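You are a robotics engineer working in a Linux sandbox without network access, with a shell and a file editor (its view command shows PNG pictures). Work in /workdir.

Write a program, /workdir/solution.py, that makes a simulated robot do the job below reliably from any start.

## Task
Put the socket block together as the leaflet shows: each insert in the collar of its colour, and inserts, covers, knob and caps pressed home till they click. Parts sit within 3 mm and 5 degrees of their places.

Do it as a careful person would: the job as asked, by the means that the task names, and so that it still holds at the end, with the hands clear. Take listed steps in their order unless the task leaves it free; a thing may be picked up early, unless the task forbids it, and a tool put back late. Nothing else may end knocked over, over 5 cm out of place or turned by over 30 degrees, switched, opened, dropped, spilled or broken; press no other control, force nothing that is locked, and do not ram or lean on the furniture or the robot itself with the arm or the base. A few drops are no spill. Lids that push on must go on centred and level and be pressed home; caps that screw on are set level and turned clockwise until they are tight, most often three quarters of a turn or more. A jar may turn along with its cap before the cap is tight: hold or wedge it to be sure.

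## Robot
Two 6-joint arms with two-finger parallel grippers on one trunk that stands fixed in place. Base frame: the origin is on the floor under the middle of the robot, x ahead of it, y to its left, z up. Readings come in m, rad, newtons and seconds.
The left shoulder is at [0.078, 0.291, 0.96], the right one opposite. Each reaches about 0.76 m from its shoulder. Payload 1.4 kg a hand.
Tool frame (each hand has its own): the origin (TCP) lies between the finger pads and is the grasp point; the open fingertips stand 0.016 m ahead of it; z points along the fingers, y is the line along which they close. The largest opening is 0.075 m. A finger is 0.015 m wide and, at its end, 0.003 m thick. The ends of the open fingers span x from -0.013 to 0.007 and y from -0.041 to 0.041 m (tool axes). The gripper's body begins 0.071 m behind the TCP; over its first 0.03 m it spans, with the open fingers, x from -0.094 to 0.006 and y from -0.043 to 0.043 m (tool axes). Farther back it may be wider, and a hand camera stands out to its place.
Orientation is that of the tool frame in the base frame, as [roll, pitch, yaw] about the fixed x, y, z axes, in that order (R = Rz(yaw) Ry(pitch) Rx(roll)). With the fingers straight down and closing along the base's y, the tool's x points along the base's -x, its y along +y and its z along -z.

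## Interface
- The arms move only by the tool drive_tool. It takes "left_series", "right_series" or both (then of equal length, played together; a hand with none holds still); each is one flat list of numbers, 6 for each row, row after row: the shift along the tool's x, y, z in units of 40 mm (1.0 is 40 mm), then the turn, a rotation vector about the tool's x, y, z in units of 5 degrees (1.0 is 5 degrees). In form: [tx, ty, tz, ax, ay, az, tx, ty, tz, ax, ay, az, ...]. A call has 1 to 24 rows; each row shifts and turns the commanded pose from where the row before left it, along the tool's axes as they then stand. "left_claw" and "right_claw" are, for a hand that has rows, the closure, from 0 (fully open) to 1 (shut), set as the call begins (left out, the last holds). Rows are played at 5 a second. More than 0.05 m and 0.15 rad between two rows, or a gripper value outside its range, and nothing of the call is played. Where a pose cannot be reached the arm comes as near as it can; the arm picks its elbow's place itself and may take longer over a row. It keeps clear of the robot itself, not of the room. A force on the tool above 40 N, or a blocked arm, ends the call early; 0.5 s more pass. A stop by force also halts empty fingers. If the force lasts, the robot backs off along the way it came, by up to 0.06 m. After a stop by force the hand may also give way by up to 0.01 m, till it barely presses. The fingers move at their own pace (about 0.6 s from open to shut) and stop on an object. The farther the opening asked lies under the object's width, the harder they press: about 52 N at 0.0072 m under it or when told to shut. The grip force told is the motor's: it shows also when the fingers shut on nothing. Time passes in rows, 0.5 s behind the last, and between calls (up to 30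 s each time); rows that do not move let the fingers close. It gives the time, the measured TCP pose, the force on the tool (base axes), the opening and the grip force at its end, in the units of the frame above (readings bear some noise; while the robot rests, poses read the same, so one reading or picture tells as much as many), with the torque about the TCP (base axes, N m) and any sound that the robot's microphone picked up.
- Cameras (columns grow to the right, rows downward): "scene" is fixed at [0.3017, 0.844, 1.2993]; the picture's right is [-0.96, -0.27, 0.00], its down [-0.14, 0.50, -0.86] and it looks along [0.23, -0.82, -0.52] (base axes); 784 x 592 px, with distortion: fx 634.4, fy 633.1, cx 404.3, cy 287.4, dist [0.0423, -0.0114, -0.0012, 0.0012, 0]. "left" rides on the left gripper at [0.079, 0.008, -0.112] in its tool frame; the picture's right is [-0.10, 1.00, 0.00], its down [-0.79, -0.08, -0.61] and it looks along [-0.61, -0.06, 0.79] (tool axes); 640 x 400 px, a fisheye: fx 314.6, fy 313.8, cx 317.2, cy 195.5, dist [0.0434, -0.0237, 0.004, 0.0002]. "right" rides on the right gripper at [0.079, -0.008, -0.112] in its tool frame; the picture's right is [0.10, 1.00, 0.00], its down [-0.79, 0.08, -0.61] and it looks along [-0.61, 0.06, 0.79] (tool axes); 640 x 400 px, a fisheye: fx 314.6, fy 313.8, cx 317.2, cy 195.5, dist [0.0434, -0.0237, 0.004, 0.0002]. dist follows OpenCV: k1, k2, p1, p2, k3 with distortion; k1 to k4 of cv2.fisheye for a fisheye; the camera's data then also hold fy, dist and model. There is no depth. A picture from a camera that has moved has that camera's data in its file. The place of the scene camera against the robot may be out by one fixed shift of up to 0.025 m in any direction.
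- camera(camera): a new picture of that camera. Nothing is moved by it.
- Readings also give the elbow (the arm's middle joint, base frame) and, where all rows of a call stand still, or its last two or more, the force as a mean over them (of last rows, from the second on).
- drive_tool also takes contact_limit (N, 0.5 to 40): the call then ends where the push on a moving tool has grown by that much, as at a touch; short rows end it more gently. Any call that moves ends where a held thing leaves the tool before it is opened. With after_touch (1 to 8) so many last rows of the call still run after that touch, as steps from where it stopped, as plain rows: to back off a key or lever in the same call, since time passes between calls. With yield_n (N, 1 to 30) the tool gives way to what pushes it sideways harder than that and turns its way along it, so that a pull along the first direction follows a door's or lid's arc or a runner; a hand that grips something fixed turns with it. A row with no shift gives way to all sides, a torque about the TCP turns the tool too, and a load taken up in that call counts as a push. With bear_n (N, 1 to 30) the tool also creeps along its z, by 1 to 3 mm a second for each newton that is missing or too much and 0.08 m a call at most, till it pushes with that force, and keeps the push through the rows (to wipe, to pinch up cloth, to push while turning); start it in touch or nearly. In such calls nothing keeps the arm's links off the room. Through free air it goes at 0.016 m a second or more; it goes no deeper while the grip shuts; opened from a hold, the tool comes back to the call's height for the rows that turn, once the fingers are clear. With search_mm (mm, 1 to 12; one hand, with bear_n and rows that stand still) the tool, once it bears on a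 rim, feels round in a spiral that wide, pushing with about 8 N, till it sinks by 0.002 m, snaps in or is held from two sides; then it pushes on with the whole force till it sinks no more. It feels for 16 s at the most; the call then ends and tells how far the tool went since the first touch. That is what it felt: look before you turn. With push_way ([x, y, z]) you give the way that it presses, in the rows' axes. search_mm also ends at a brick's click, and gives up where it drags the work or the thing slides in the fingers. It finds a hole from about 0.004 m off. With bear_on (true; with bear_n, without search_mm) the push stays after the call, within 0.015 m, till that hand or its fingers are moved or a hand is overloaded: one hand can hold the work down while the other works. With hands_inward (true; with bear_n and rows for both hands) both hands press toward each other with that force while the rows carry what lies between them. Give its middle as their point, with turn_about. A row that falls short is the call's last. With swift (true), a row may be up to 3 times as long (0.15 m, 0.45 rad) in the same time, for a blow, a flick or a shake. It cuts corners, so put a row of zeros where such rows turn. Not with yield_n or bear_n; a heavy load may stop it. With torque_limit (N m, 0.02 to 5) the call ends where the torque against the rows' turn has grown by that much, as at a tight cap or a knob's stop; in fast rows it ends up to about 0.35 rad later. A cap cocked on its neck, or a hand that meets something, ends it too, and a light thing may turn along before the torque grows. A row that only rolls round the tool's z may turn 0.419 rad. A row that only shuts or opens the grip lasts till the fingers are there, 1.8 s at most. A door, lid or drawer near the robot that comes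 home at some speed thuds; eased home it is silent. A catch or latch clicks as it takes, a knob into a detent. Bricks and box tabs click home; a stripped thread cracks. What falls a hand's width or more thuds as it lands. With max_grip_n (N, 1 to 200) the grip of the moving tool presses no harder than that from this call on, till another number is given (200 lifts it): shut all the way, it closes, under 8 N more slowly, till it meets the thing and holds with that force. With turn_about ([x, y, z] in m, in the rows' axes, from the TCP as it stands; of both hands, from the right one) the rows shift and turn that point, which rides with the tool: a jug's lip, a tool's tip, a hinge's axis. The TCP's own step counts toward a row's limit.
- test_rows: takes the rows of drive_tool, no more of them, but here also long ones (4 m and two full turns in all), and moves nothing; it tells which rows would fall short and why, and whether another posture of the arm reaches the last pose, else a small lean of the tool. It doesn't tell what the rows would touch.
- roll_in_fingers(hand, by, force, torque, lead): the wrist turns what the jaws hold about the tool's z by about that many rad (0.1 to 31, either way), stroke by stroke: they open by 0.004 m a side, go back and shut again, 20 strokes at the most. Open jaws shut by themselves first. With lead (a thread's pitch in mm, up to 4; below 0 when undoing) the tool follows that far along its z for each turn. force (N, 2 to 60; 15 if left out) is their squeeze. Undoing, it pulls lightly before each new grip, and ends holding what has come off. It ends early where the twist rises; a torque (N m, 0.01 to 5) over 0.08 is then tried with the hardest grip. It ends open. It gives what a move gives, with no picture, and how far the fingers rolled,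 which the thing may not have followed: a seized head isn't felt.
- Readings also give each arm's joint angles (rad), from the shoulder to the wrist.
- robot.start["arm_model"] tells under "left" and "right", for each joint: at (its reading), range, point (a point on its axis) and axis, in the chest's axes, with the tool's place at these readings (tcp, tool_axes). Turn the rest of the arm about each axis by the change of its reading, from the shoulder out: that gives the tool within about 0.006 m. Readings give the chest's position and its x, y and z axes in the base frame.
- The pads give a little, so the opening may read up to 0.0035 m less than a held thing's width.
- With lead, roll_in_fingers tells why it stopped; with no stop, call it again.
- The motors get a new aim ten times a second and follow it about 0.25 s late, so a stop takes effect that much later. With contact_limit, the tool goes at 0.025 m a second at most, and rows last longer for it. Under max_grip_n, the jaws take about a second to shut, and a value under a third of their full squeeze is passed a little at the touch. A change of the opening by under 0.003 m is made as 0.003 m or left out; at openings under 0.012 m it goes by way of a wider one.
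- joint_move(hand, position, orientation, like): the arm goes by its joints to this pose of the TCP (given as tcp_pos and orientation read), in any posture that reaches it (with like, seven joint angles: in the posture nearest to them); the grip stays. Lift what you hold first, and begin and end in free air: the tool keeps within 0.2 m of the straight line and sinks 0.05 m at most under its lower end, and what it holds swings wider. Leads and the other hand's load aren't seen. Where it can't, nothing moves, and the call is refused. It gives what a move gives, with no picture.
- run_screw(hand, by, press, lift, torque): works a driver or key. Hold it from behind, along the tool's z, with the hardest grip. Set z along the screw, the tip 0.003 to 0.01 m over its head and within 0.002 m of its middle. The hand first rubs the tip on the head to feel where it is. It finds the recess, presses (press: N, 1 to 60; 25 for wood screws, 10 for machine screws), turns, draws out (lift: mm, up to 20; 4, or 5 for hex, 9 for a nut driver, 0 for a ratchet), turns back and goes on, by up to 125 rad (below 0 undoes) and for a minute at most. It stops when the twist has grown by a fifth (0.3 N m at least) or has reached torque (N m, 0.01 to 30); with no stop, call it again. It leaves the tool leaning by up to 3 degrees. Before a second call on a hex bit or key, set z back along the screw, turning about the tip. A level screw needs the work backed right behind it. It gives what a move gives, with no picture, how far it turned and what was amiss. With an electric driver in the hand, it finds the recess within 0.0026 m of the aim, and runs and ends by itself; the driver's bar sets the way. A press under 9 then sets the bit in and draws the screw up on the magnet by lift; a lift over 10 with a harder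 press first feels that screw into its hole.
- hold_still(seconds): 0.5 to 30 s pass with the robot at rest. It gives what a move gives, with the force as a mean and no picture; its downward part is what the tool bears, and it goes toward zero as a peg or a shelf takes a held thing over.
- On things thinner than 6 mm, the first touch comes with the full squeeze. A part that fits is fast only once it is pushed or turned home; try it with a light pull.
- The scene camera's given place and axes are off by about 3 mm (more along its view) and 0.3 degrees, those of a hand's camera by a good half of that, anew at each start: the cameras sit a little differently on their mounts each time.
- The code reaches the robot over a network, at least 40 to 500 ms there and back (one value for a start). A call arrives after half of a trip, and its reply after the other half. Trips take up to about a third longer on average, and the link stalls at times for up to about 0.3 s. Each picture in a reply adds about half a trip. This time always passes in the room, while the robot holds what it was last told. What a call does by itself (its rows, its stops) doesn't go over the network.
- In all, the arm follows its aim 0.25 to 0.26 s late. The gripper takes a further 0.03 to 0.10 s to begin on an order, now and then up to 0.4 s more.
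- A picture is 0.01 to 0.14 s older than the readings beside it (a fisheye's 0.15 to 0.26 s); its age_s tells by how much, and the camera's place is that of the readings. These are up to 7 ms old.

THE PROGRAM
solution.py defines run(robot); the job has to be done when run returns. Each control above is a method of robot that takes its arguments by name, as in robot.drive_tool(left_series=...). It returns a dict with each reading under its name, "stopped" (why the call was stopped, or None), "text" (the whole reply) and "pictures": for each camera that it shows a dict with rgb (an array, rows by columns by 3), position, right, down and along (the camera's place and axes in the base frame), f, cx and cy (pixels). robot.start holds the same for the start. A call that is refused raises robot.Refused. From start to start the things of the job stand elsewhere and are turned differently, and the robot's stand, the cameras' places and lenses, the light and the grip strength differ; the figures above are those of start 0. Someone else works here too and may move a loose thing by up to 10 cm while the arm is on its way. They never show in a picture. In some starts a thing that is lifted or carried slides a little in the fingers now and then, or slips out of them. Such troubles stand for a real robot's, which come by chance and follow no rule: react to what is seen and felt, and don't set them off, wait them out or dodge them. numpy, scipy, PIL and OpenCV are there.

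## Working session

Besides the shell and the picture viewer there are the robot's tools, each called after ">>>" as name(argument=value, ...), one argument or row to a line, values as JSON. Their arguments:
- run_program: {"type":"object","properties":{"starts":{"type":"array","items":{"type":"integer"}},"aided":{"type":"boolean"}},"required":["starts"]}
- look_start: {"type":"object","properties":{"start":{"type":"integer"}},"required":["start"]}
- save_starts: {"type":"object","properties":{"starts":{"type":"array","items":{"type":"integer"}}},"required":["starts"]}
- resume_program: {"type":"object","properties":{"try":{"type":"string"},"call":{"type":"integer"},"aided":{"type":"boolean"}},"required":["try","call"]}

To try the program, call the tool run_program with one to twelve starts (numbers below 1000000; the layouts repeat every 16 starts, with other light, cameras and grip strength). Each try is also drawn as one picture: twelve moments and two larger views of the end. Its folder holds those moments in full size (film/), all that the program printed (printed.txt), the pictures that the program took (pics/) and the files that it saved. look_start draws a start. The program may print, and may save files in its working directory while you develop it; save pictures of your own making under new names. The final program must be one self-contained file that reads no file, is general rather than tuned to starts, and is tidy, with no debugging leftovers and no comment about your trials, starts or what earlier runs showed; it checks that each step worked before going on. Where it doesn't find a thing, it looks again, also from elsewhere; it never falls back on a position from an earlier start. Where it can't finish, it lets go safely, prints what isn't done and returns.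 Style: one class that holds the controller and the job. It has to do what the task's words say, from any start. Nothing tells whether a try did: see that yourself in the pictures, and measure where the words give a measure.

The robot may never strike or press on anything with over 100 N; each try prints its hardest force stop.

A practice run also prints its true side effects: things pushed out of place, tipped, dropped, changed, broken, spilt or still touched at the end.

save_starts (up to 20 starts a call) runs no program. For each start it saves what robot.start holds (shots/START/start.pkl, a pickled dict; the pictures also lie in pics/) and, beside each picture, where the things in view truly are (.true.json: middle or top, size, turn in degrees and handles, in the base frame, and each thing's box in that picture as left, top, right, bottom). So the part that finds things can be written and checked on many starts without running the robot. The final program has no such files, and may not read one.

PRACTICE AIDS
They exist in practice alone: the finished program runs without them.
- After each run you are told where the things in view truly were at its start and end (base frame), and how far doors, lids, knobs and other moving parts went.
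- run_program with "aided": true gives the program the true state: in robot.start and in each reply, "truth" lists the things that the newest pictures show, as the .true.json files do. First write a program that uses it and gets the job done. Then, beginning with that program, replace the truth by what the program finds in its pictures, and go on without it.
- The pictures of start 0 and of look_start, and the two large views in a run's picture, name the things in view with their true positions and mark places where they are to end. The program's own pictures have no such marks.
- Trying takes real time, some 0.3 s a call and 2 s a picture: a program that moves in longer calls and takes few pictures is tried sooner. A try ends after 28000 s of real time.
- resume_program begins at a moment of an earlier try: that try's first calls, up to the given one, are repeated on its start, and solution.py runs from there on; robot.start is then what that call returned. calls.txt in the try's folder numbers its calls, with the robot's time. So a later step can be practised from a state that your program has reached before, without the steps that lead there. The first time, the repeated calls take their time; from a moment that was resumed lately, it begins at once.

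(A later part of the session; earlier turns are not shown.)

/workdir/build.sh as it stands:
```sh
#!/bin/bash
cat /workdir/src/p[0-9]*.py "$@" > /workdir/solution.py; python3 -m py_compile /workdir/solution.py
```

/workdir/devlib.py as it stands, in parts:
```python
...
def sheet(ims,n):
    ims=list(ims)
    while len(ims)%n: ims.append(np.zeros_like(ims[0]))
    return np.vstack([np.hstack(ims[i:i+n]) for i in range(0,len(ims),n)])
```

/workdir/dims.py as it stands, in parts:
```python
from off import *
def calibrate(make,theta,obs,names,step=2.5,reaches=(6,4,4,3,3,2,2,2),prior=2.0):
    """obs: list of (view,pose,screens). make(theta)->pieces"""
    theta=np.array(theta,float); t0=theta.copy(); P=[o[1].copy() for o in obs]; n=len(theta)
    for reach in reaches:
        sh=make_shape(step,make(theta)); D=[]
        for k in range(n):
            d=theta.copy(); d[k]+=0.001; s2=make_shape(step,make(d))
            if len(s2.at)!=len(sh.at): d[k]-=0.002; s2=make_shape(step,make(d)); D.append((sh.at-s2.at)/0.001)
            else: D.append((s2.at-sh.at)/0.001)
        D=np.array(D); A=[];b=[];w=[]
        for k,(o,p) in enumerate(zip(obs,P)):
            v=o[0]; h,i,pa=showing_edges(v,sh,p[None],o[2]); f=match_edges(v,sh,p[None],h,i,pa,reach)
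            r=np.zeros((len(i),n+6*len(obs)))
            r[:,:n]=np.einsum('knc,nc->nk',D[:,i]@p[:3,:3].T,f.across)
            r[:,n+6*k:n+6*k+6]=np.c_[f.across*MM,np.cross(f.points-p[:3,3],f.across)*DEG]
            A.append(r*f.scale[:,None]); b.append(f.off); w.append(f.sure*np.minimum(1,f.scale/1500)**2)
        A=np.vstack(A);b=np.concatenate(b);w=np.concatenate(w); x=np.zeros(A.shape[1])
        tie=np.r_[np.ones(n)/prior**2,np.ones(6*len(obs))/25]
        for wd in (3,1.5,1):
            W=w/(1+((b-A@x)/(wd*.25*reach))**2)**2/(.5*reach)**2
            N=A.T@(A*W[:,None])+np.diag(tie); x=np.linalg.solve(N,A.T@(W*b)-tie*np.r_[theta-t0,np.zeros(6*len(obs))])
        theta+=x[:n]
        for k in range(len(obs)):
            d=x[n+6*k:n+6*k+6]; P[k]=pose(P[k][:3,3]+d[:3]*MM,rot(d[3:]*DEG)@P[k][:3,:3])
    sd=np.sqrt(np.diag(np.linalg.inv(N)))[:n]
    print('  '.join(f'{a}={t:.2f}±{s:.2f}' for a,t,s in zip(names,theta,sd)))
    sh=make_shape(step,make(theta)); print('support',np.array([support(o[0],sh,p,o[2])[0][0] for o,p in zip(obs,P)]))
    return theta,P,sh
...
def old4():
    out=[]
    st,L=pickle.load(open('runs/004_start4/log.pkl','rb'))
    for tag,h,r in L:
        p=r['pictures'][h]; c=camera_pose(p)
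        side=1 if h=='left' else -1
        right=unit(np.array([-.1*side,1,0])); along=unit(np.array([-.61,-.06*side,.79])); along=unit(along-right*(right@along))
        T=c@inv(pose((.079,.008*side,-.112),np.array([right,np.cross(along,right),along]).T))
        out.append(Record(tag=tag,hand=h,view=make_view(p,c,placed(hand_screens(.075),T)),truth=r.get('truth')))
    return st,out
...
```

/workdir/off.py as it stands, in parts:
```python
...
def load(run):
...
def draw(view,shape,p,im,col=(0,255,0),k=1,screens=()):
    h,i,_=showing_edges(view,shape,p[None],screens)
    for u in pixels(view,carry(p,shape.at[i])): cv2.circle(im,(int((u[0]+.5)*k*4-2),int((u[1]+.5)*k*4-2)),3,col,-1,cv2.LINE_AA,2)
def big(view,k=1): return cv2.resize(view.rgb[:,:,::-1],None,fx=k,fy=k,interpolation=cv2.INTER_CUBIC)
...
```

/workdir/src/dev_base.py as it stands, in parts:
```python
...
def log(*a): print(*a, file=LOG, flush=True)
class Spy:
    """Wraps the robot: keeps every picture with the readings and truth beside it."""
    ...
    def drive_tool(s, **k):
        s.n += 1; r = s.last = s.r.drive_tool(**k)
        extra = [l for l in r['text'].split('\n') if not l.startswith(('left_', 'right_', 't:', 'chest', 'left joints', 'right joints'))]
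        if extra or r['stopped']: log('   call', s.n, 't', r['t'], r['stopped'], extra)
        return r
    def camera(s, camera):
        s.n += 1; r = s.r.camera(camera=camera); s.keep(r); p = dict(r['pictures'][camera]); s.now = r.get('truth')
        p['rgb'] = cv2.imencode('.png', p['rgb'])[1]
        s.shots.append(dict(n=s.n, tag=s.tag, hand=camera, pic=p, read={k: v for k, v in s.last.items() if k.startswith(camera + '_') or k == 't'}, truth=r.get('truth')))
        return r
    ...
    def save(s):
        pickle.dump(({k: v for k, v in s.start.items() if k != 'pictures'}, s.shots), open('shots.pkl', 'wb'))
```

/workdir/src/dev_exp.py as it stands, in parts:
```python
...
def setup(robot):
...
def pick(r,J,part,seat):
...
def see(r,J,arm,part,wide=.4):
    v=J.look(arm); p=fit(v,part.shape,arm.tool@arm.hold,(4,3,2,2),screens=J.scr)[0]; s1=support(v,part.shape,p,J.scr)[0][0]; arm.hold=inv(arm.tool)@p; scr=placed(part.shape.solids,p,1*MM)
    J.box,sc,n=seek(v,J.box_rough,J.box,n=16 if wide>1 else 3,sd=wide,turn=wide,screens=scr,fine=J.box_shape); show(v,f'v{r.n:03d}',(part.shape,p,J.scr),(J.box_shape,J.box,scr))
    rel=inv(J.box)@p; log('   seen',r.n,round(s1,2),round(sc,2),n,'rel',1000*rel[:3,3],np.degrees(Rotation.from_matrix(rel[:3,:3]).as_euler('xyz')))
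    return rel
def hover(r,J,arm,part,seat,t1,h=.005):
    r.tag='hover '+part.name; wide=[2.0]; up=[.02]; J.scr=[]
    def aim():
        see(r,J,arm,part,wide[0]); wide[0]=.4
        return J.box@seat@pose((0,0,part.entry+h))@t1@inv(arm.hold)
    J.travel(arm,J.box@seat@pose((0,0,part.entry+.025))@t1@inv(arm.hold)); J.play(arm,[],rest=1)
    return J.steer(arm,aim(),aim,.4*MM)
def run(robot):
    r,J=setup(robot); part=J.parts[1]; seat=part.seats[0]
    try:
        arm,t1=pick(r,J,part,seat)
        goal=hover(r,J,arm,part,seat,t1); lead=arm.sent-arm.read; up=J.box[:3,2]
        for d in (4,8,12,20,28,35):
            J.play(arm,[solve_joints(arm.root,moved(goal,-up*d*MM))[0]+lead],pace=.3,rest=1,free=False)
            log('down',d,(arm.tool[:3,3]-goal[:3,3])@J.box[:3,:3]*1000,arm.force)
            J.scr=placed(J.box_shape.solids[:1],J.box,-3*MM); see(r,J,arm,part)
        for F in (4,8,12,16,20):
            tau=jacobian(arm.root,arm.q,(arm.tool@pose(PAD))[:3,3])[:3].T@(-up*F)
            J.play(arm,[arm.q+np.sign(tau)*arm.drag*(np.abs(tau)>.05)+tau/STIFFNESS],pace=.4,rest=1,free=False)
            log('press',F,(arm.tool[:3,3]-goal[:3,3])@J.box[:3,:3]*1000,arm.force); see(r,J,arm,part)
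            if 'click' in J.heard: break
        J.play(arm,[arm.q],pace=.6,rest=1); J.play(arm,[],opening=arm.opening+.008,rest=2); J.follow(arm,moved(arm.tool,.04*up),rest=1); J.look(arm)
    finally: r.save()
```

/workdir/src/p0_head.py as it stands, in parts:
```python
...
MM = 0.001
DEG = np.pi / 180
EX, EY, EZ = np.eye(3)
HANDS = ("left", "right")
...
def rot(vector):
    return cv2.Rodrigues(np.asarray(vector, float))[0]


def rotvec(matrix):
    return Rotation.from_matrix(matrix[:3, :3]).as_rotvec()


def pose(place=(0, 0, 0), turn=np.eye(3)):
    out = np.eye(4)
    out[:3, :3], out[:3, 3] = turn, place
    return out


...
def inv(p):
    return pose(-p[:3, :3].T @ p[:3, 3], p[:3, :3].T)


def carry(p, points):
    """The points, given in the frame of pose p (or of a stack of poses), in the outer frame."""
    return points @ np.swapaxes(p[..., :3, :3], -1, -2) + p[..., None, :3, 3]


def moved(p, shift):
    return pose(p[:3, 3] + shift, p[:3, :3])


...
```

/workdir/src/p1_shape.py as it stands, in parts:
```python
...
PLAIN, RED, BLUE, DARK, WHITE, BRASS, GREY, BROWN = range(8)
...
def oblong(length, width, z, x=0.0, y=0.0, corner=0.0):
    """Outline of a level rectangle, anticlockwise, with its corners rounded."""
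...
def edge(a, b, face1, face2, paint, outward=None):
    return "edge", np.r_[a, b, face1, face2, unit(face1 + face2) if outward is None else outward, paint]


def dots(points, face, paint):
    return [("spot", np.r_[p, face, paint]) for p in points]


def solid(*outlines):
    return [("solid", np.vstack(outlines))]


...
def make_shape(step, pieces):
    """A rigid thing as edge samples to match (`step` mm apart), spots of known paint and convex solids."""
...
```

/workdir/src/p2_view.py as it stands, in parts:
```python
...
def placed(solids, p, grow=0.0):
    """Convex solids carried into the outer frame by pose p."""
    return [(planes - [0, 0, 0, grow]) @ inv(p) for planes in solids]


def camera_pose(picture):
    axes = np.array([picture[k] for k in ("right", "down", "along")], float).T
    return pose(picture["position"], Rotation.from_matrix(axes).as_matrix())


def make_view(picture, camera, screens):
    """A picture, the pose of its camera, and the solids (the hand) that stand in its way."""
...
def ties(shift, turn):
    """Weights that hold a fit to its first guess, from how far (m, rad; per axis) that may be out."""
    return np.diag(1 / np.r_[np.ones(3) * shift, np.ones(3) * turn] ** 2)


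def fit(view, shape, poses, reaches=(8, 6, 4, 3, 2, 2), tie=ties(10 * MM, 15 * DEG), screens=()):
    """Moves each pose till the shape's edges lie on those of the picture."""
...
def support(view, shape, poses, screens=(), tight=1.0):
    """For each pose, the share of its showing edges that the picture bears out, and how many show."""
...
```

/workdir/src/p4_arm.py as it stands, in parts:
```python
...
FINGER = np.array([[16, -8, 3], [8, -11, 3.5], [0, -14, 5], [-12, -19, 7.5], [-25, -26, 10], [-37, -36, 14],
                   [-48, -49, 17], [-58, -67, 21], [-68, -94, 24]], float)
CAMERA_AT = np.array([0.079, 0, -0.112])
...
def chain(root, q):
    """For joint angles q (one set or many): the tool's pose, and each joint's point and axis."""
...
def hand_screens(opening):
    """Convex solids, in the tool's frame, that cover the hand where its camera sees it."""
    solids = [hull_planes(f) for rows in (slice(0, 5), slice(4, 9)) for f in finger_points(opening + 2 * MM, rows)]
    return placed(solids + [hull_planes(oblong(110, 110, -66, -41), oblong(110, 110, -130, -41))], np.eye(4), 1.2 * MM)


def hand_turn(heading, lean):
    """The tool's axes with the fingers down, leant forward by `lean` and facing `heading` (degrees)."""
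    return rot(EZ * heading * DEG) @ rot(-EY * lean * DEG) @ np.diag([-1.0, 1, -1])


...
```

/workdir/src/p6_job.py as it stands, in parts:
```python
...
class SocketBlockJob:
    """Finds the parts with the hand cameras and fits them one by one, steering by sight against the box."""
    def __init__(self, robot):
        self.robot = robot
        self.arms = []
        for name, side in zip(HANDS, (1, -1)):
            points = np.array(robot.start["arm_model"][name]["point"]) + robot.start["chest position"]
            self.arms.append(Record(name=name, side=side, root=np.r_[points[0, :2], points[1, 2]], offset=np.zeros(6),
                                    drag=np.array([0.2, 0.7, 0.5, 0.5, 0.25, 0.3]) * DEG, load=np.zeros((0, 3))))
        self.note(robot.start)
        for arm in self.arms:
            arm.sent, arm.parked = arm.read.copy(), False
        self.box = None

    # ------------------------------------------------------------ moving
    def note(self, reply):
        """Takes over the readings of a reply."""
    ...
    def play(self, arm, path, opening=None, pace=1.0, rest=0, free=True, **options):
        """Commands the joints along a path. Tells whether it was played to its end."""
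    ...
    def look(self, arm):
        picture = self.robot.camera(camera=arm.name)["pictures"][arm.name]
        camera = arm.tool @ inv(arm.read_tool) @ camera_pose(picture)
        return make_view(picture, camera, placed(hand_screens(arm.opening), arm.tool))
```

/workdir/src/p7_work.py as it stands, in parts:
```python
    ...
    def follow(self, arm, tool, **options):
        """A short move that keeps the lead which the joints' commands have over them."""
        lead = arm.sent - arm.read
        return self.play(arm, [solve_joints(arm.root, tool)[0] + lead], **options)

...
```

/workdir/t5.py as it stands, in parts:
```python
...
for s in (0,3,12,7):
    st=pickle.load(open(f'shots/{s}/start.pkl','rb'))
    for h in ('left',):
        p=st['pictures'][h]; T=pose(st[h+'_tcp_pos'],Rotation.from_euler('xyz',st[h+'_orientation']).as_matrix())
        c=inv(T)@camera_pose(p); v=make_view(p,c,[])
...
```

View /workdir/v/s.png

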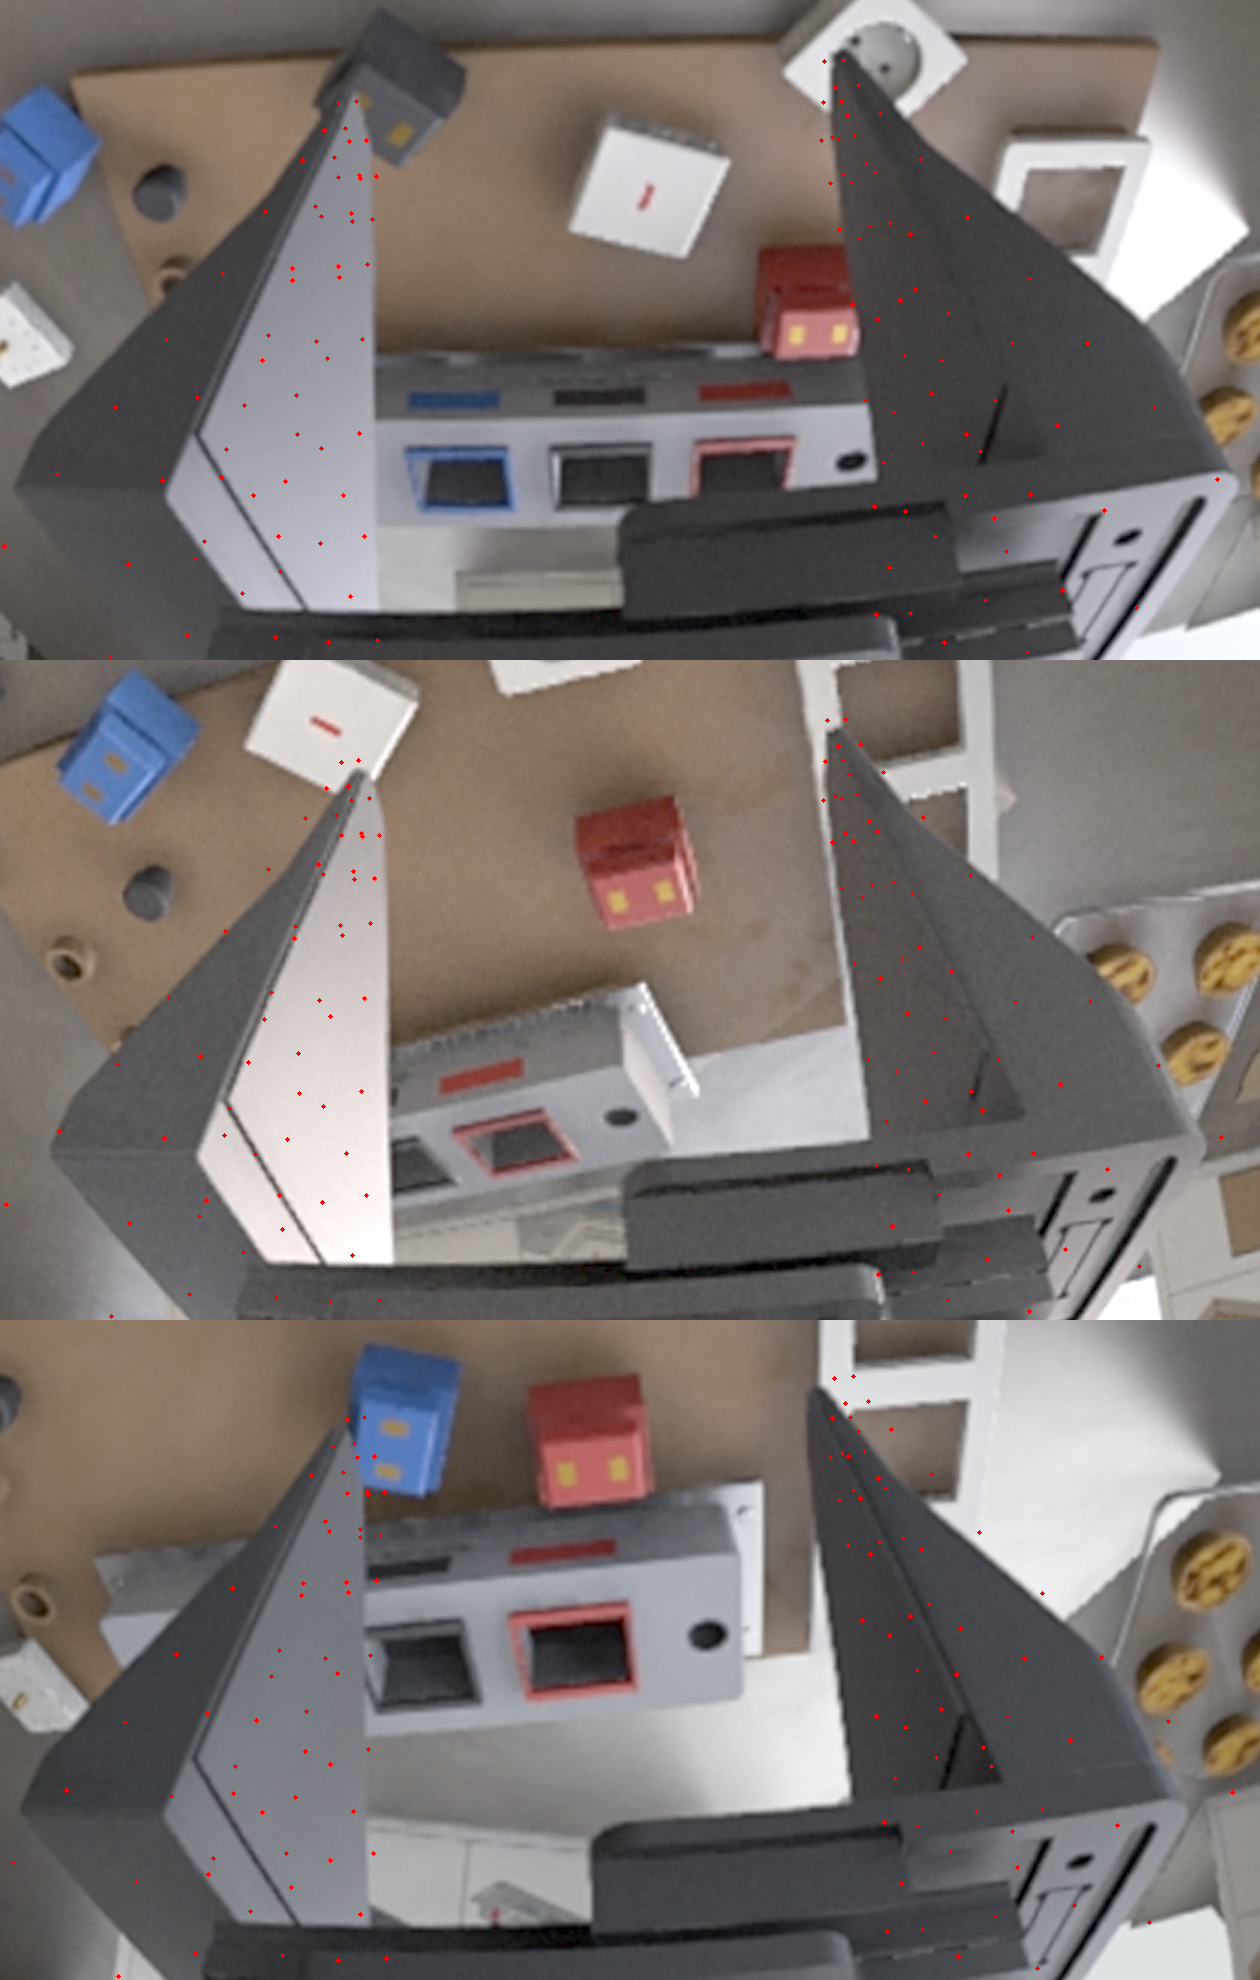

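```bash
cd /workdir && python3 - <<'E'
s=open('dims.py').read()
s=s.replace("reaches=(6,4,4,3,3,2,2,2),prior=2.0):","reaches=(6,4,4,3,3,2,2,2),prior=2.0,pivot=np.zeros(3),ptie=np.ones(6)*5):")
s=s.replace("np.cross(f.points-p[:3,3],f.across)","np.cross(f.points-carry(p,pivot[None])[0],f.across)")
s=s.replace("np.ones(6*len(obs))/25]","np.tile(1/ptie**2,len(obs))]")
s=s.replace("np.r_[theta-t0,np.zeros(6*len(obs))]","np.r_[theta-t0,np.ravel([np.r_[(carry(p,pivot[None])-carry(o[1],pivot[None]))[0]/MM,rotvec(p@inv(o[1]))/DEG] for o,p in zip(obs,P)])]")
s=s.replace("P[k]=pose(P[k][:3,3]+d[:3]*MM,rot(d[3:]*DEG)@P[k][:3,:3])","P[k]=pose(carry(P[k],pivot[None])[0]+d[:3]*MM,rot(d[3:]*DEG)@P[k][:3,:3])@pose(-pivot)")
open('dims.py','w').write(s)
E
cat > t6.py <<'E'
from dims import *
st,S=load('runs/008_start12')
C=np.array([(inv(s.tool)@s.cam)[:3,3]*1000 for s in S]); print('cam in tool',C.mean(0),C.std(0))
Z=[12,6,0,-8,-16,-25,-34,-42]
def fingers(t,w=75):
    out=dots([np.zeros(3)],EZ,PLAIN)+solid(oblong(1,1,-200),oblong(1,1,-201))
    for s in (-1,1):
        for line in ([[7,s*(w/2+a),z] for a,z in zip(t[:8],Z)],[[a,s*w/2,z] for a,z in zip(t[8:14],Z)]):
            line=np.array(line)*MM
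            out+=[edge(a,b,EX,EX,PLAIN) for a,b in zip(line,line[1:])]
    return out
obs=[]
for s in range(16):
    st=pickle.load(open(f'shots/{s}/start.pkl','rb'))
    for h,side in zip(HANDS,(1,-1)):
        p=st['pictures'][h]; T=pose(st[h+'_tcp_pos'],Rotation.from_euler('xyz',st[h+'_orientation']).as_matrix())
        c=inv(T)@camera_pose(p); obs.append((make_view(p,pose((.079,.008*side,-.112),c[:3,:3]),[]),np.eye(4),()))
        if s<6: print(s,h,c[:3,3]*1000,np.degrees(rotvec(c)))
th=np.r_[np.interp(-np.array(Z),-FINGER[:,0],FINGER[:,2]),np.interp(-np.array(Z[:6]),-FINGER[:,0],FINGER[:,1])]
print(th)
sh=make_shape(2,fingers(th)); sh.middle=CAMERA_AT; rng=np.random.default_rng(0)
for it in range(3):
    sh=make_shape(2,fingers(th)); sh.middle=CAMERA_AT; O=[]
    for o in obs:
        P=fit(o[0],sh,[pose(rng.normal(0,2*MM,3)) for k in range(12)],(10,8,6,4,3,3),ties(3*MM,.15*DEG)); sc,n=support(o[0],sh,P,tight=2 if it==0 else 1); O.append((o[0],P[sc.argmax()],()))
    m=np.mean([o[1][:3,3] for o in O],0); print('mean',m*1000,'sd',np.std([o[1][:3,3] for o in O],0)*1000)
    if it==0: O=[(o[0],moved(o[1],-m),()) for o in O]
    th,P,sh=calibrate(fingers,th,O,['t']*8+['f']*6,step=2,reaches=(8,6,6,4,3,3,2,2) if it==0 else (4,3,2,2),prior=3,pivot=CAMERA_AT,ptie=np.array([2,2,2,.15,.15,.15]))
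print(np.array([p[:3,3]*1000 for p in P]).T); print(np.mean([p[:3,3]*1000 for p in P],0))
ims=[]
for k in (0,7,24):
    im=big(obs[k][0],3); im=np.clip((im/255.)**.6*255,0,255).astype(np.uint8); draw(obs[k][0],sh,P[k],im,k=3); ims.append(im[125*3:305*3,110*3:540*3])
cv2.imwrite('v/s.png',sheet(ims,1))
E
python3 t6.py
```

```text
cam in tool [  79.07    6.5  -112.98] [0.18 0.19 0.14]
0 left [  79.82    8.28 -112.76] [-28.4  -31.43  91.81]
0 right [  79.19   -7.97 -112.04] [-30.53 -27.77  81.11]
1 left [  78.01    8.65 -112.93] [-28.42 -31.37  91.73]
1 right [  79.4    -7.31 -111.81] [-30.61 -27.67  81.11]
2 left [  79.24    6.89 -112.75] [-28.36 -31.34  91.77]
2 right [  78.77   -7.94 -111.91] [-30.5  -27.61  81.09]
3 left [  79.48    7.61 -112.91] [-28.38 -31.3   91.71]
3 right [  79.24   -8.24 -112.1 ] [-30.54 -27.68  81.03]
4 left [  78.02    8.23 -112.86] [-28.41 -31.39  91.77]
4 right [  79.04   -7.69 -112.03] [-30.58 -27.66  81.03]
5 left [  78.81    6.81 -112.56] [-28.39 -31.44  91.78]
5 right [  78.39   -8.09 -112.15] [-30.48 -27.72  81.23]
[  3.25   3.88   5.     6.67   8.27  10.    13.    15.36  -9.5  -11.75 -14.   -17.33 -21.15 -26.  ]
mean [-1.48 -0.3   5.86] sd [1.37 1.02 1.28]
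t=2.33±0.19  t=3.40±0.18  t=4.48±0.16  t=5.77±0.17  t=7.85±0.23  t=11.76±0.25  t=15.47±0.24  t=18.85±0.25  f=-8.06±0.53  f=-13.52±0.45  f=-18.67±0.37  f=-23.62±0.34  f=-28.60±0.36  f=-34.29±0.44
support [0.91 0.85 0.9  0.76 0.87 0.9  0.88 0.88 0.82 0.81 0.82 0.83 0.89 0.92 0.87 0.86 0.92 0.88 0.91 0.88 0.86 0.84 0.86 0.92 0.87 0.9  0.84 0.88 0.85 0.89 0.89 0.92]
mean [ 0.27 -0.29  0.46] sd [1.39 1.03 1.74]
t=2.02±0.19  t=3.14±0.17  t=4.21±0.16  t=5.50±0.16  t=7.43±0.22  t=11.34±0.24  t=15.05±0.23  t=18.42±0.24  f=-8.04±0.53  f=-13.58±0.45  f=-18.78±0.38  f=-23.78±0.34  f=-28.75±0.36  f=-34.55±0.43
support [0.91 0.85 0.91 0.77 0.88 0.91 0.88 0.88 0.83 0.8  0.82 0.82 0.89 0.93 0.86 0.86 0.92 0.89 0.91 0.88 0.86 0.85 0.87 0.92 0.88 0.9  0.85 0.89 0.84 0.89 0.9  0.92]
mean [ 0.55 -0.29  0.67] sd [1.38 1.03 1.73]
t=1.80±0.20  t=2.98±0.17  t=4.04±0.16  t=5.35±0.16  t=7.16±0.21  t=11.06±0.24  t=14.78±0.23  t=18.14±0.24  f=-7.99±0.53  f=-13.52±0.45  f=-18.77±0.38  f=-23.80±0.34  f=-28.76±0.36  f=-34.57±0.43
support [0.9  0.85 0.91 0.76 0.88 0.91 0.88 0.88 0.83 0.81 0.83 0.82 0.89 0.93 0.87 0.86 0.92 0.89 0.91 0.88 0.86 0.84 0.87 0.92 0.88 0.9  0.85 0.89 0.85 0.89 0.89 0.92]
[[ 3.17  1.62 -0.25 -0.94  2.25  2.4  -1.97  1.44  1.97  1.02  1.74  0.38  0.27  1.38  0.03  0.46 -0.23 -0.89 -0.58  1.28  2.8  -0.06  1.98  2.08 -0.96  1.69  0.72 -3.15  1.66  0.05  0.96  0.39]
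 [ 0.54  1.46  1.35 -1.68 -0.02  0.06  1.23 -0.46 -0.36 -2.07 -1.44 -0.32 -0.42  0.09  0.97 -0.1   0.99 -1.89 -0.2  -0.13  1.22 -0.73  0.01 -1.91 -2.14 -0.75 -1.79 -0.1   1.04 -0.86 -0.24 -0.52]
 [ 1.07  1.42 -0.98  2.05  2.28 -0.67  4.63 -0.87 -0.86  0.21 -0.56 -0.76  3.41 -0.7  -0.48  2.76  3.54  3.3   1.37  1.74 -1.72 -0.22 -0.32 -1.27  3.47  2.   -1.95  1.69  0.02  2.84 -0.19  2.04]]
[ 0.71 -0.29  0.88]
```

View /workdir/v/s.png

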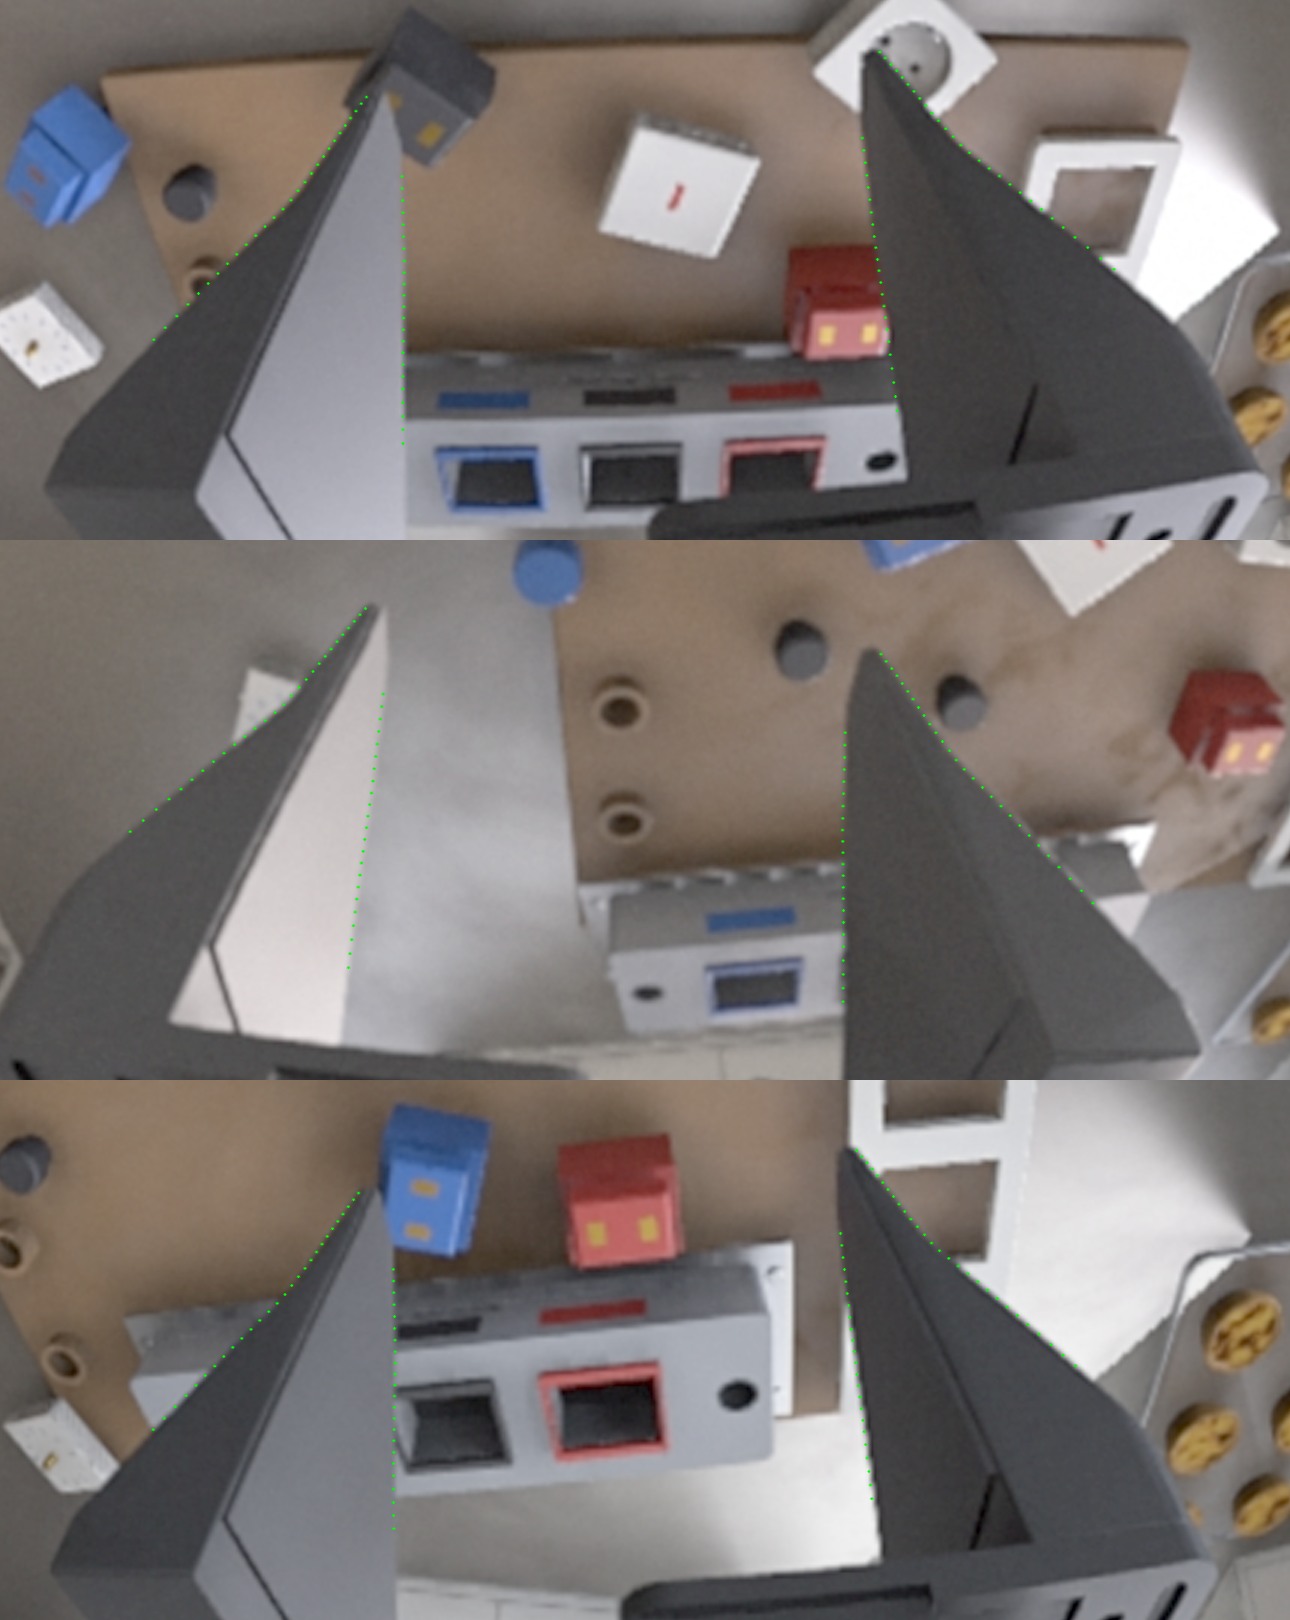

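```bash
cd /workdir && python3 - <<'E'
s=open('src/p4_arm.py').read()
s=s.replace('''def hand_turn(''','''def finger_outline():
    """The edges of the open fingers that stand out against the table in the hand's own camera."""
    heights = (12, 6, 0, -8, -16, -25, -34, -42)
    thick, flare = (2.5, 3.6, 4.7, 6.0, 8.1, 12.0, 15.7, 19.1), (-8.1, -13.5, -18.6, -23.5, -28.5, -34.1)
    pieces = dots([CAMERA_AT], EZ, PLAIN) + solid(oblong(1, 1, -200), oblong(1, 1, -201))
    for side in (-1, 1):
        for line in (np.array([[7, side * (37.5 + y), z] for y, z in zip(thick, heights)]) * MM,
                     np.array([[x, side * 37.5, z] for x, z in zip(flare, heights)]) * MM):
            pieces += [edge(a, b, EX, EX, PLAIN) for a, b in zip(line, line[1:])]
    shape = make_shape(2, pieces)
    shape.middle = CAMERA_AT
    return shape


def camera_mount(picture, tool):
    """Where a hand's camera truly sits in the tool's frame, from how it sees the open fingers; and how sure that is."""
    told = inv(tool) @ camera_pose(picture)
    view, shape = make_view(picture, told, []), finger_outline()
    guesses = [pose(np.array(shift) * MM) for shift in itertools.product((-2.5, 0, 2.5), repeat=3)]
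    poses = fit(view, shape, guesses, (8, 6, 4, 3, 2, 2), ties(4 * MM, 0.15 * DEG))
    scores = support(view, shape, poses)[0]
    return inv(poses[scores.argmax()]) @ told, scores.max()


def hand_turn(''')
open('src/p4_arm.py','w').write(s)
s=open('src/p6_job.py').read()
s=s.replace('''            arm.sent, arm.parked = arm.read.copy(), False
''','''            arm.sent, arm.parked = arm.read.copy(), False
            arm.mount = camera_mount(robot.start["pictures"][arm.name], arm.read_tool)[0]
''')
s=s.replace('''        camera = arm.tool @ inv(arm.read_tool) @ camera_pose(picture)
        return make_view(picture, camera, placed(hand_screens(arm.opening), arm.tool))
''','''        return make_view(picture, arm.tool @ arm.mount, placed(hand_screens(arm.opening), arm.tool))

    def jump(self, arm, q):
        """Commands these joint angles outright, wherever the command stood before."""
        tool = chain(arm.root, q - arm.offset)[0]
        self.note(self.robot.joint_move(hand=arm.name, position=tool[:3, 3].tolist(),
                                        orientation=Rotation.from_matrix(tool[:3, :3]).as_euler("xyz").tolist()))
        arm.sent = q - arm.offset
''')
open('src/p6_job.py','w').write(s)
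s=open('src/dev_base.py').read()
s=s.replace("        extra = [","        s.tell(r); return r\n    def joint_move(s, **k):\n        s.n += 1; r = s.last = s.r.joint_move(**k); s.tell(r); return r\n    def tell(s, r):\n        extra = [").replace("""r['stopped'], extra)
        return r""","""r['stopped'], extra)""").replace("'right joints'))]","'right joints', 'stops so far'))]")
s+='''
def checkpoint(r, J, name, **more):
    log('CHECKPOINT', name, r.n)
    pickle.dump(({k: v for k, v in vars(J).items() if k not in ('robot', 'reply')}, more), open(f'cp_{r.n}.pkl', 'wb'))
def restore(robot, path):
    r = Spy(robot); J = SocketBlockJob.__new__(SocketBlockJob); state, more = pickle.load(open(path, 'rb')); vars(J).update(state); J.robot = r
    r.n = int(path.split('_')[-1][:-4])
    if 'left_tcp_pos' in robot.start: J.note(robot.start)
    return r, J, Record(**more)
'''
open('src/dev_base.py','w').write(s)
s=open('src/dev_exp.py').read()
s=s[:s.index('def run(robot)')]
s=s.replace("v=J.look(arm); p=fit(v,part.shape,arm.tool@arm.hold,(4,3,2,2),screens=J.scr)[0]; s1=support(v,part.shape,p,J.scr)[0][0]; arm.hold=inv(arm.tool)@p;","v=J.look(arm); p=arm.tool@arm.hold; s1=support(v,part.shape,p,J.scr)[0][0];")
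s=s.replace("aim,.4*MM)","aim,1.2*MM)")
open('src/dev_exp.py','w').write(s)
E
cat > src/dev_e1.py <<'E'
def run(robot):
    r,J=setup(robot); part=J.parts[1]; seat=part.seats[0]
    try:
        arm,t1=pick(r,J,part,seat)
        goal=hover(r,J,arm,part,seat,t1); up=J.box[:3,2]; J.play(arm,[],rest=1)
        checkpoint(r,J,'hover',arm=J.arms.index(arm),t1=t1,goal=goal)
        J.follow(arm,moved(goal,-up*5*MM+J.box[:3,:3]@np.array([.002,.002,0])),pace=.3,rest=1); see(r,J,arm,part)
        J.note(r.drive_tool(**{arm.name+'_series':[0]*6*5},bear_n=15,search_mm=6,push_way=(arm.tool[:3,:3].T@-up).tolist()))
        log('searched',J.reply['t'],(arm.tool[:3,3]-goal[:3,3])@J.box[:3,:3]*1000,arm.force)
        J.scr=placed(J.box_shape.solids[:1],J.box,-3*MM); see(r,J,arm,part)
        J.jump(arm,arm.q); J.play(arm,[],opening=arm.opening+.008,rest=2); J.follow(arm,moved(arm.tool,.04*up),rest=1); J.look(arm)
    finally: r.save()
E
./build.sh src/dev_base.py src/dev_exp.py src/dev_e1.py
```

```text
(no output)
```

>>> run_program(
  starts=[12],
  aided=true,
)

```text
start 12: the program ran to its end; ended at 36 s after 30 calls; force stops 0; side effects: none; picture: runs/011_start12/film.png
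truly, at the start (base frame, m): wall box middle [0.477, -0.039, 0.777], turned -90.0 degrees; cover frame middle [0.415, 0.184, 0.765], turned 0.0 degrees; switch insert middle [0.389, 0.049, 0.773], turned -90.0 degrees; socket insert middle [0.378, -0.329, 0.761], turned -56.0 degrees; timer insert middle [0.369, -0.026, 0.773], turned -21.0 degrees; switch cover middle [0.281, -0.022, 0.76], turned 26.0 degrees; socket cover middle [0.251, 0.065, 0.759], turned 104.0 degrees; timer cover middle [0.512, -0.287, 0.761], turned -71.0 degrees; timer knob middle [0.284, -0.262, 0.76], turned -142.0 degrees; blanking cap middle [0.335, -0.211, 0.763], turned -72.0 degrees; blanking cap middle [0.272, -0.215, 0.763], turned -105.0 degrees; brown parts board middle [0.403, -0.024, 0.751], turned -90.0 degrees
truly, at the end (base frame, m): wall box middle [0.477, -0.039, 0.777], turned -90.0 degrees; cover frame middle [0.415, 0.184, 0.765], turned 0.0 degrees; switch insert middle [0.477, 0.032, 0.794], turned -89.0 degrees; socket insert middle [0.378, -0.329, 0.761], turned -56.0 degrees; timer insert middle [0.369, -0.026, 0.773], turned -21.0 degrees; switch cover middle [0.281, -0.022, 0.76], turned 26.0 degrees; socket cover middle [0.25, 0.065, 0.759], turned 104.0 degrees; timer cover middle [0.512, -0.287, 0.761], turned -72.0 degrees; timer knob middle [0.284, -0.262, 0.76], turned -142.0 degrees; blanking cap middle [0.335, -0.211, 0.763], turned -72.0 degrees; blanking cap middle [0.272, -0.215, 0.763], turned -105.0 degrees; brown parts board middle [0.403, -0.024, 0.751], turned -90.0 degrees; socket block leaflet middle [0.764, -0.085, 0.873], turned -107.0 degrees; tart middle [0.516, 0.383, 0.754], turned 147.0 degrees; tart middle [0.6, 0.382, 0.754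], turned -99.0 degrees; tart middle [0.684, 0.383, 0.754], turned 15.0 degrees
```

```bash
cd /workdir && cat runs/011_start12/dev.log | cut -c1-400
```

```text
switch insert left 0.3838504223926038 lean 19.999999999999993 0.0383
   part 0.76 265.5
    steer 0 [  3.7 -10.1  -2.0] [-2.2 -4.7  0.9] lead [ 2.4  3.9  7.2 -6.1  4.8  4.1]
   part 0.73 264.5
    steer 1 [-2.7  0.1  2.9] [-0.1 -0.2  0.3] lead [ 2.0 -0.2  9.5 -3.7  4.5 -0.0]
   part 0.76 264.5
    steer 2 [ 1.1 -0.3  1.2] [ 0.0  0.1 -0.1] lead [ 2.4  0.6  6.2 -1.2  4.4  1.9]
   at grip [ 0.7 -2.5 -1.3]
   closed 37.0 54.1
   in hand 0.72 205.5 [-0.0 -1.9  3.3] [2.3 1.1 0.7]
   seen 16 0.71 0.89 745.5 rel [-79.9  -3.9  75.2] [  2.3  -1.8 179.3]
   seen 19 0.7 0.88 694.0 rel [-70.9   0.0  49.8] [  0.6  -0.4 179.8]
    steer 0 [-0.8  0.5  6.1] [-0.4 -0.6  0.2] lead [ 1.3 -0.1  4.8 -3.5  3.9  1.4]
   seen 21 0.7 0.89 714.5 rel [-71.1  -0.4  55.5] [ -0.0   0.0 179.8]
    steer 1 [ 0.4 -0.1  0.5] [-0.0  0.0  0.2] lead [ 1.7 -0.6  5.5 -3.7  4.2  0.9]
CHECKPOINT hover 22
   seen 24 0.69 0.88 692.5 rel [-72.4   0.3  51.4] [   0.2   -0.3 -180.0]
   call 25 t 32.0 stopped in row 5 (left hand): it sank and bears again, or is held from two sides; the commanded pose is now the measured one ['the left tool went since the first touch: [-0.0001, 0.0003, -0.0072]', 'stopped in row 5 (left hand): it sank and bears again, or is held from two sides; the commanded pose is now the measured one']
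searched 32.0 [  0.9   0.7 -37.4] [ 1.5  0.0 -0.8]
   seen 26 0.67 0.88 728.5 rel [-69.8   3.3  19.0] [  0.4   0.1 178.7]
```

```bash
cd /workdir && cat > src/dev_e2.py <<'E'
def run(robot):
    r,J,m=restore(robot,'/workdir/runs/011_start12/cp_22.pkl'); part=J.parts[1]; arm=J.arms[m.arm]; goal=m.goal; up=J.box[:3,2]
    try:
        J.follow(arm,moved(goal,-up*5*MM+J.box[:3,:3]@np.array([.002,.002,0])),pace=.3,rest=1); see(r,J,arm,part)
        for F in (15,22,30):
            J.note(r.drive_tool(**{arm.name+'_series':[0]*6*(5 if F==15 else 15)},bear_n=F,push_way=(arm.tool[:3,:3].T@-up).tolist(),**(dict(search_mm=6) if F==15 else {})))
            log('searched',J.reply['t'],(arm.tool[:3,3]-goal[:3,3])@J.box[:3,:3]*1000,arm.force)
            J.scr=placed(J.box_shape.solids[:1],J.box,-3*MM); see(r,J,arm,part)
        J.jump(arm,arm.q); J.play(arm,[],opening=arm.opening+.004,rest=2); J.follow(arm,moved(arm.tool,.04*up),rest=1); J.look(arm)
    finally: r.save()
E
./build.sh src/dev_base.py src/dev_exp.py src/dev_e2.py; cat runs/011_start12/calls.txt | sed -n 20,24p
```

```text
20 22.8 s drive_tool
21 23.0 s camera
22 24.0 s drive_tool
23 25.1 s drive_tool
24 25.3 s camera
```

>>> resume_program(
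  try="011_start12",
  call=22,
  aided=true,
)

```text
start 12: the program ran to its end; ended at 42 s after 12 calls; force stops 0; side effects: none; picture: runs/012_start12/film.png
truly, at the start (base frame, m): wall box middle [0.477, -0.039, 0.777], turned -90.0 degrees; cover frame middle [0.415, 0.184, 0.765], turned 0.0 degrees; switch insert middle [0.389, 0.049, 0.773], turned -90.0 degrees; socket insert middle [0.378, -0.329, 0.761], turned -56.0 degrees; timer insert middle [0.369, -0.026, 0.773], turned -21.0 degrees; switch cover middle [0.281, -0.022, 0.76], turned 26.0 degrees; socket cover middle [0.251, 0.065, 0.759], turned 104.0 degrees; timer cover middle [0.512, -0.287, 0.761], turned -71.0 degrees; timer knob middle [0.284, -0.262, 0.76], turned -142.0 degrees; blanking cap middle [0.335, -0.211, 0.763], turned -72.0 degrees; blanking cap middle [0.272, -0.215, 0.763], turned -105.0 degrees; brown parts board middle [0.403, -0.024, 0.751], turned -90.0 degrees
truly, at the end (base frame, m): wall box middle [0.478, -0.039, 0.777], turned -90.0 degrees; cover frame middle [0.415, 0.184, 0.765], turned 0.0 degrees; switch insert middle [0.477, 0.032, 0.794], turned -90.0 degrees; socket insert middle [0.378, -0.329, 0.761], turned -56.0 degrees; timer insert middle [0.369, -0.026, 0.773], turned -21.0 degrees; switch cover middle [0.281, -0.022, 0.76], turned 26.0 degrees; socket cover middle [0.251, 0.065, 0.759], turned 104.0 degrees; timer cover middle [0.512, -0.287, 0.761], turned -72.0 degrees; timer knob middle [0.284, -0.262, 0.76], turned -142.0 degrees; blanking cap middle [0.335, -0.211, 0.763], turned -72.0 degrees; blanking cap middle [0.272, -0.215, 0.763], turned -105.0 degrees; brown parts board middle [0.403, -0.024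, 0.751], turned -90.0 degrees; socket block leaflet middle [0.764, -0.085, 0.873], turned -107.0 degrees; tart middle [0.516, 0.383, 0.754], turned 147.0 degrees; tart middle [0.6, 0.382, 0.754], turned -99.0 degrees; tart middle [0.684, 0.383, 0.754], turned 15.0 degrees
```

```bash
cd /workdir && ls -d runs/012*; cat runs/012*/dev.log | cut -c1-400
```

```text
runs/012_start12
   seen 24 0.69 0.89 692.5 rel [-72.4   0.3  51.4] [   0.2   -0.3 -180.0]
   call 25 t 30.2 stopped in row 5 (left hand): it sank and bears again, or is held from two sides; the commanded pose is now the measured one ['the left tool went since the first touch: [0.0003, 0.0005, -0.0267]', 'stopped in row 5 (left hand): it sank and bears again, or is held from two sides; the commanded pose is now the measured one']
searched 30.2 [  1.0   0.9 -37.0] [-0.4 -0.6  1.2]
   seen 26 0.66 0.88 729.5 rel [-69.7   3.4  19.2] [  0.5   0.3 178.7]
   call 27 t 34.3 None ['heard: snap']
searched 34.3 [  1.1   0.8 -43.4] [-5.8  3.1 19.9]
   seen 28 0.79 0.88 726.5 rel [-69.6   3.5  16.8] [  0.3   0.5 178.7]
searched 38.4 [  1.1   0.8 -45.8] [-12.3   7.6  28.6]
   seen 30 0.69 0.88 726.5 rel [-69.7   3.5  16.7] [  0.3   0.4 178.7]
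   call 33 t 42.1 None ['heard: pop']
```

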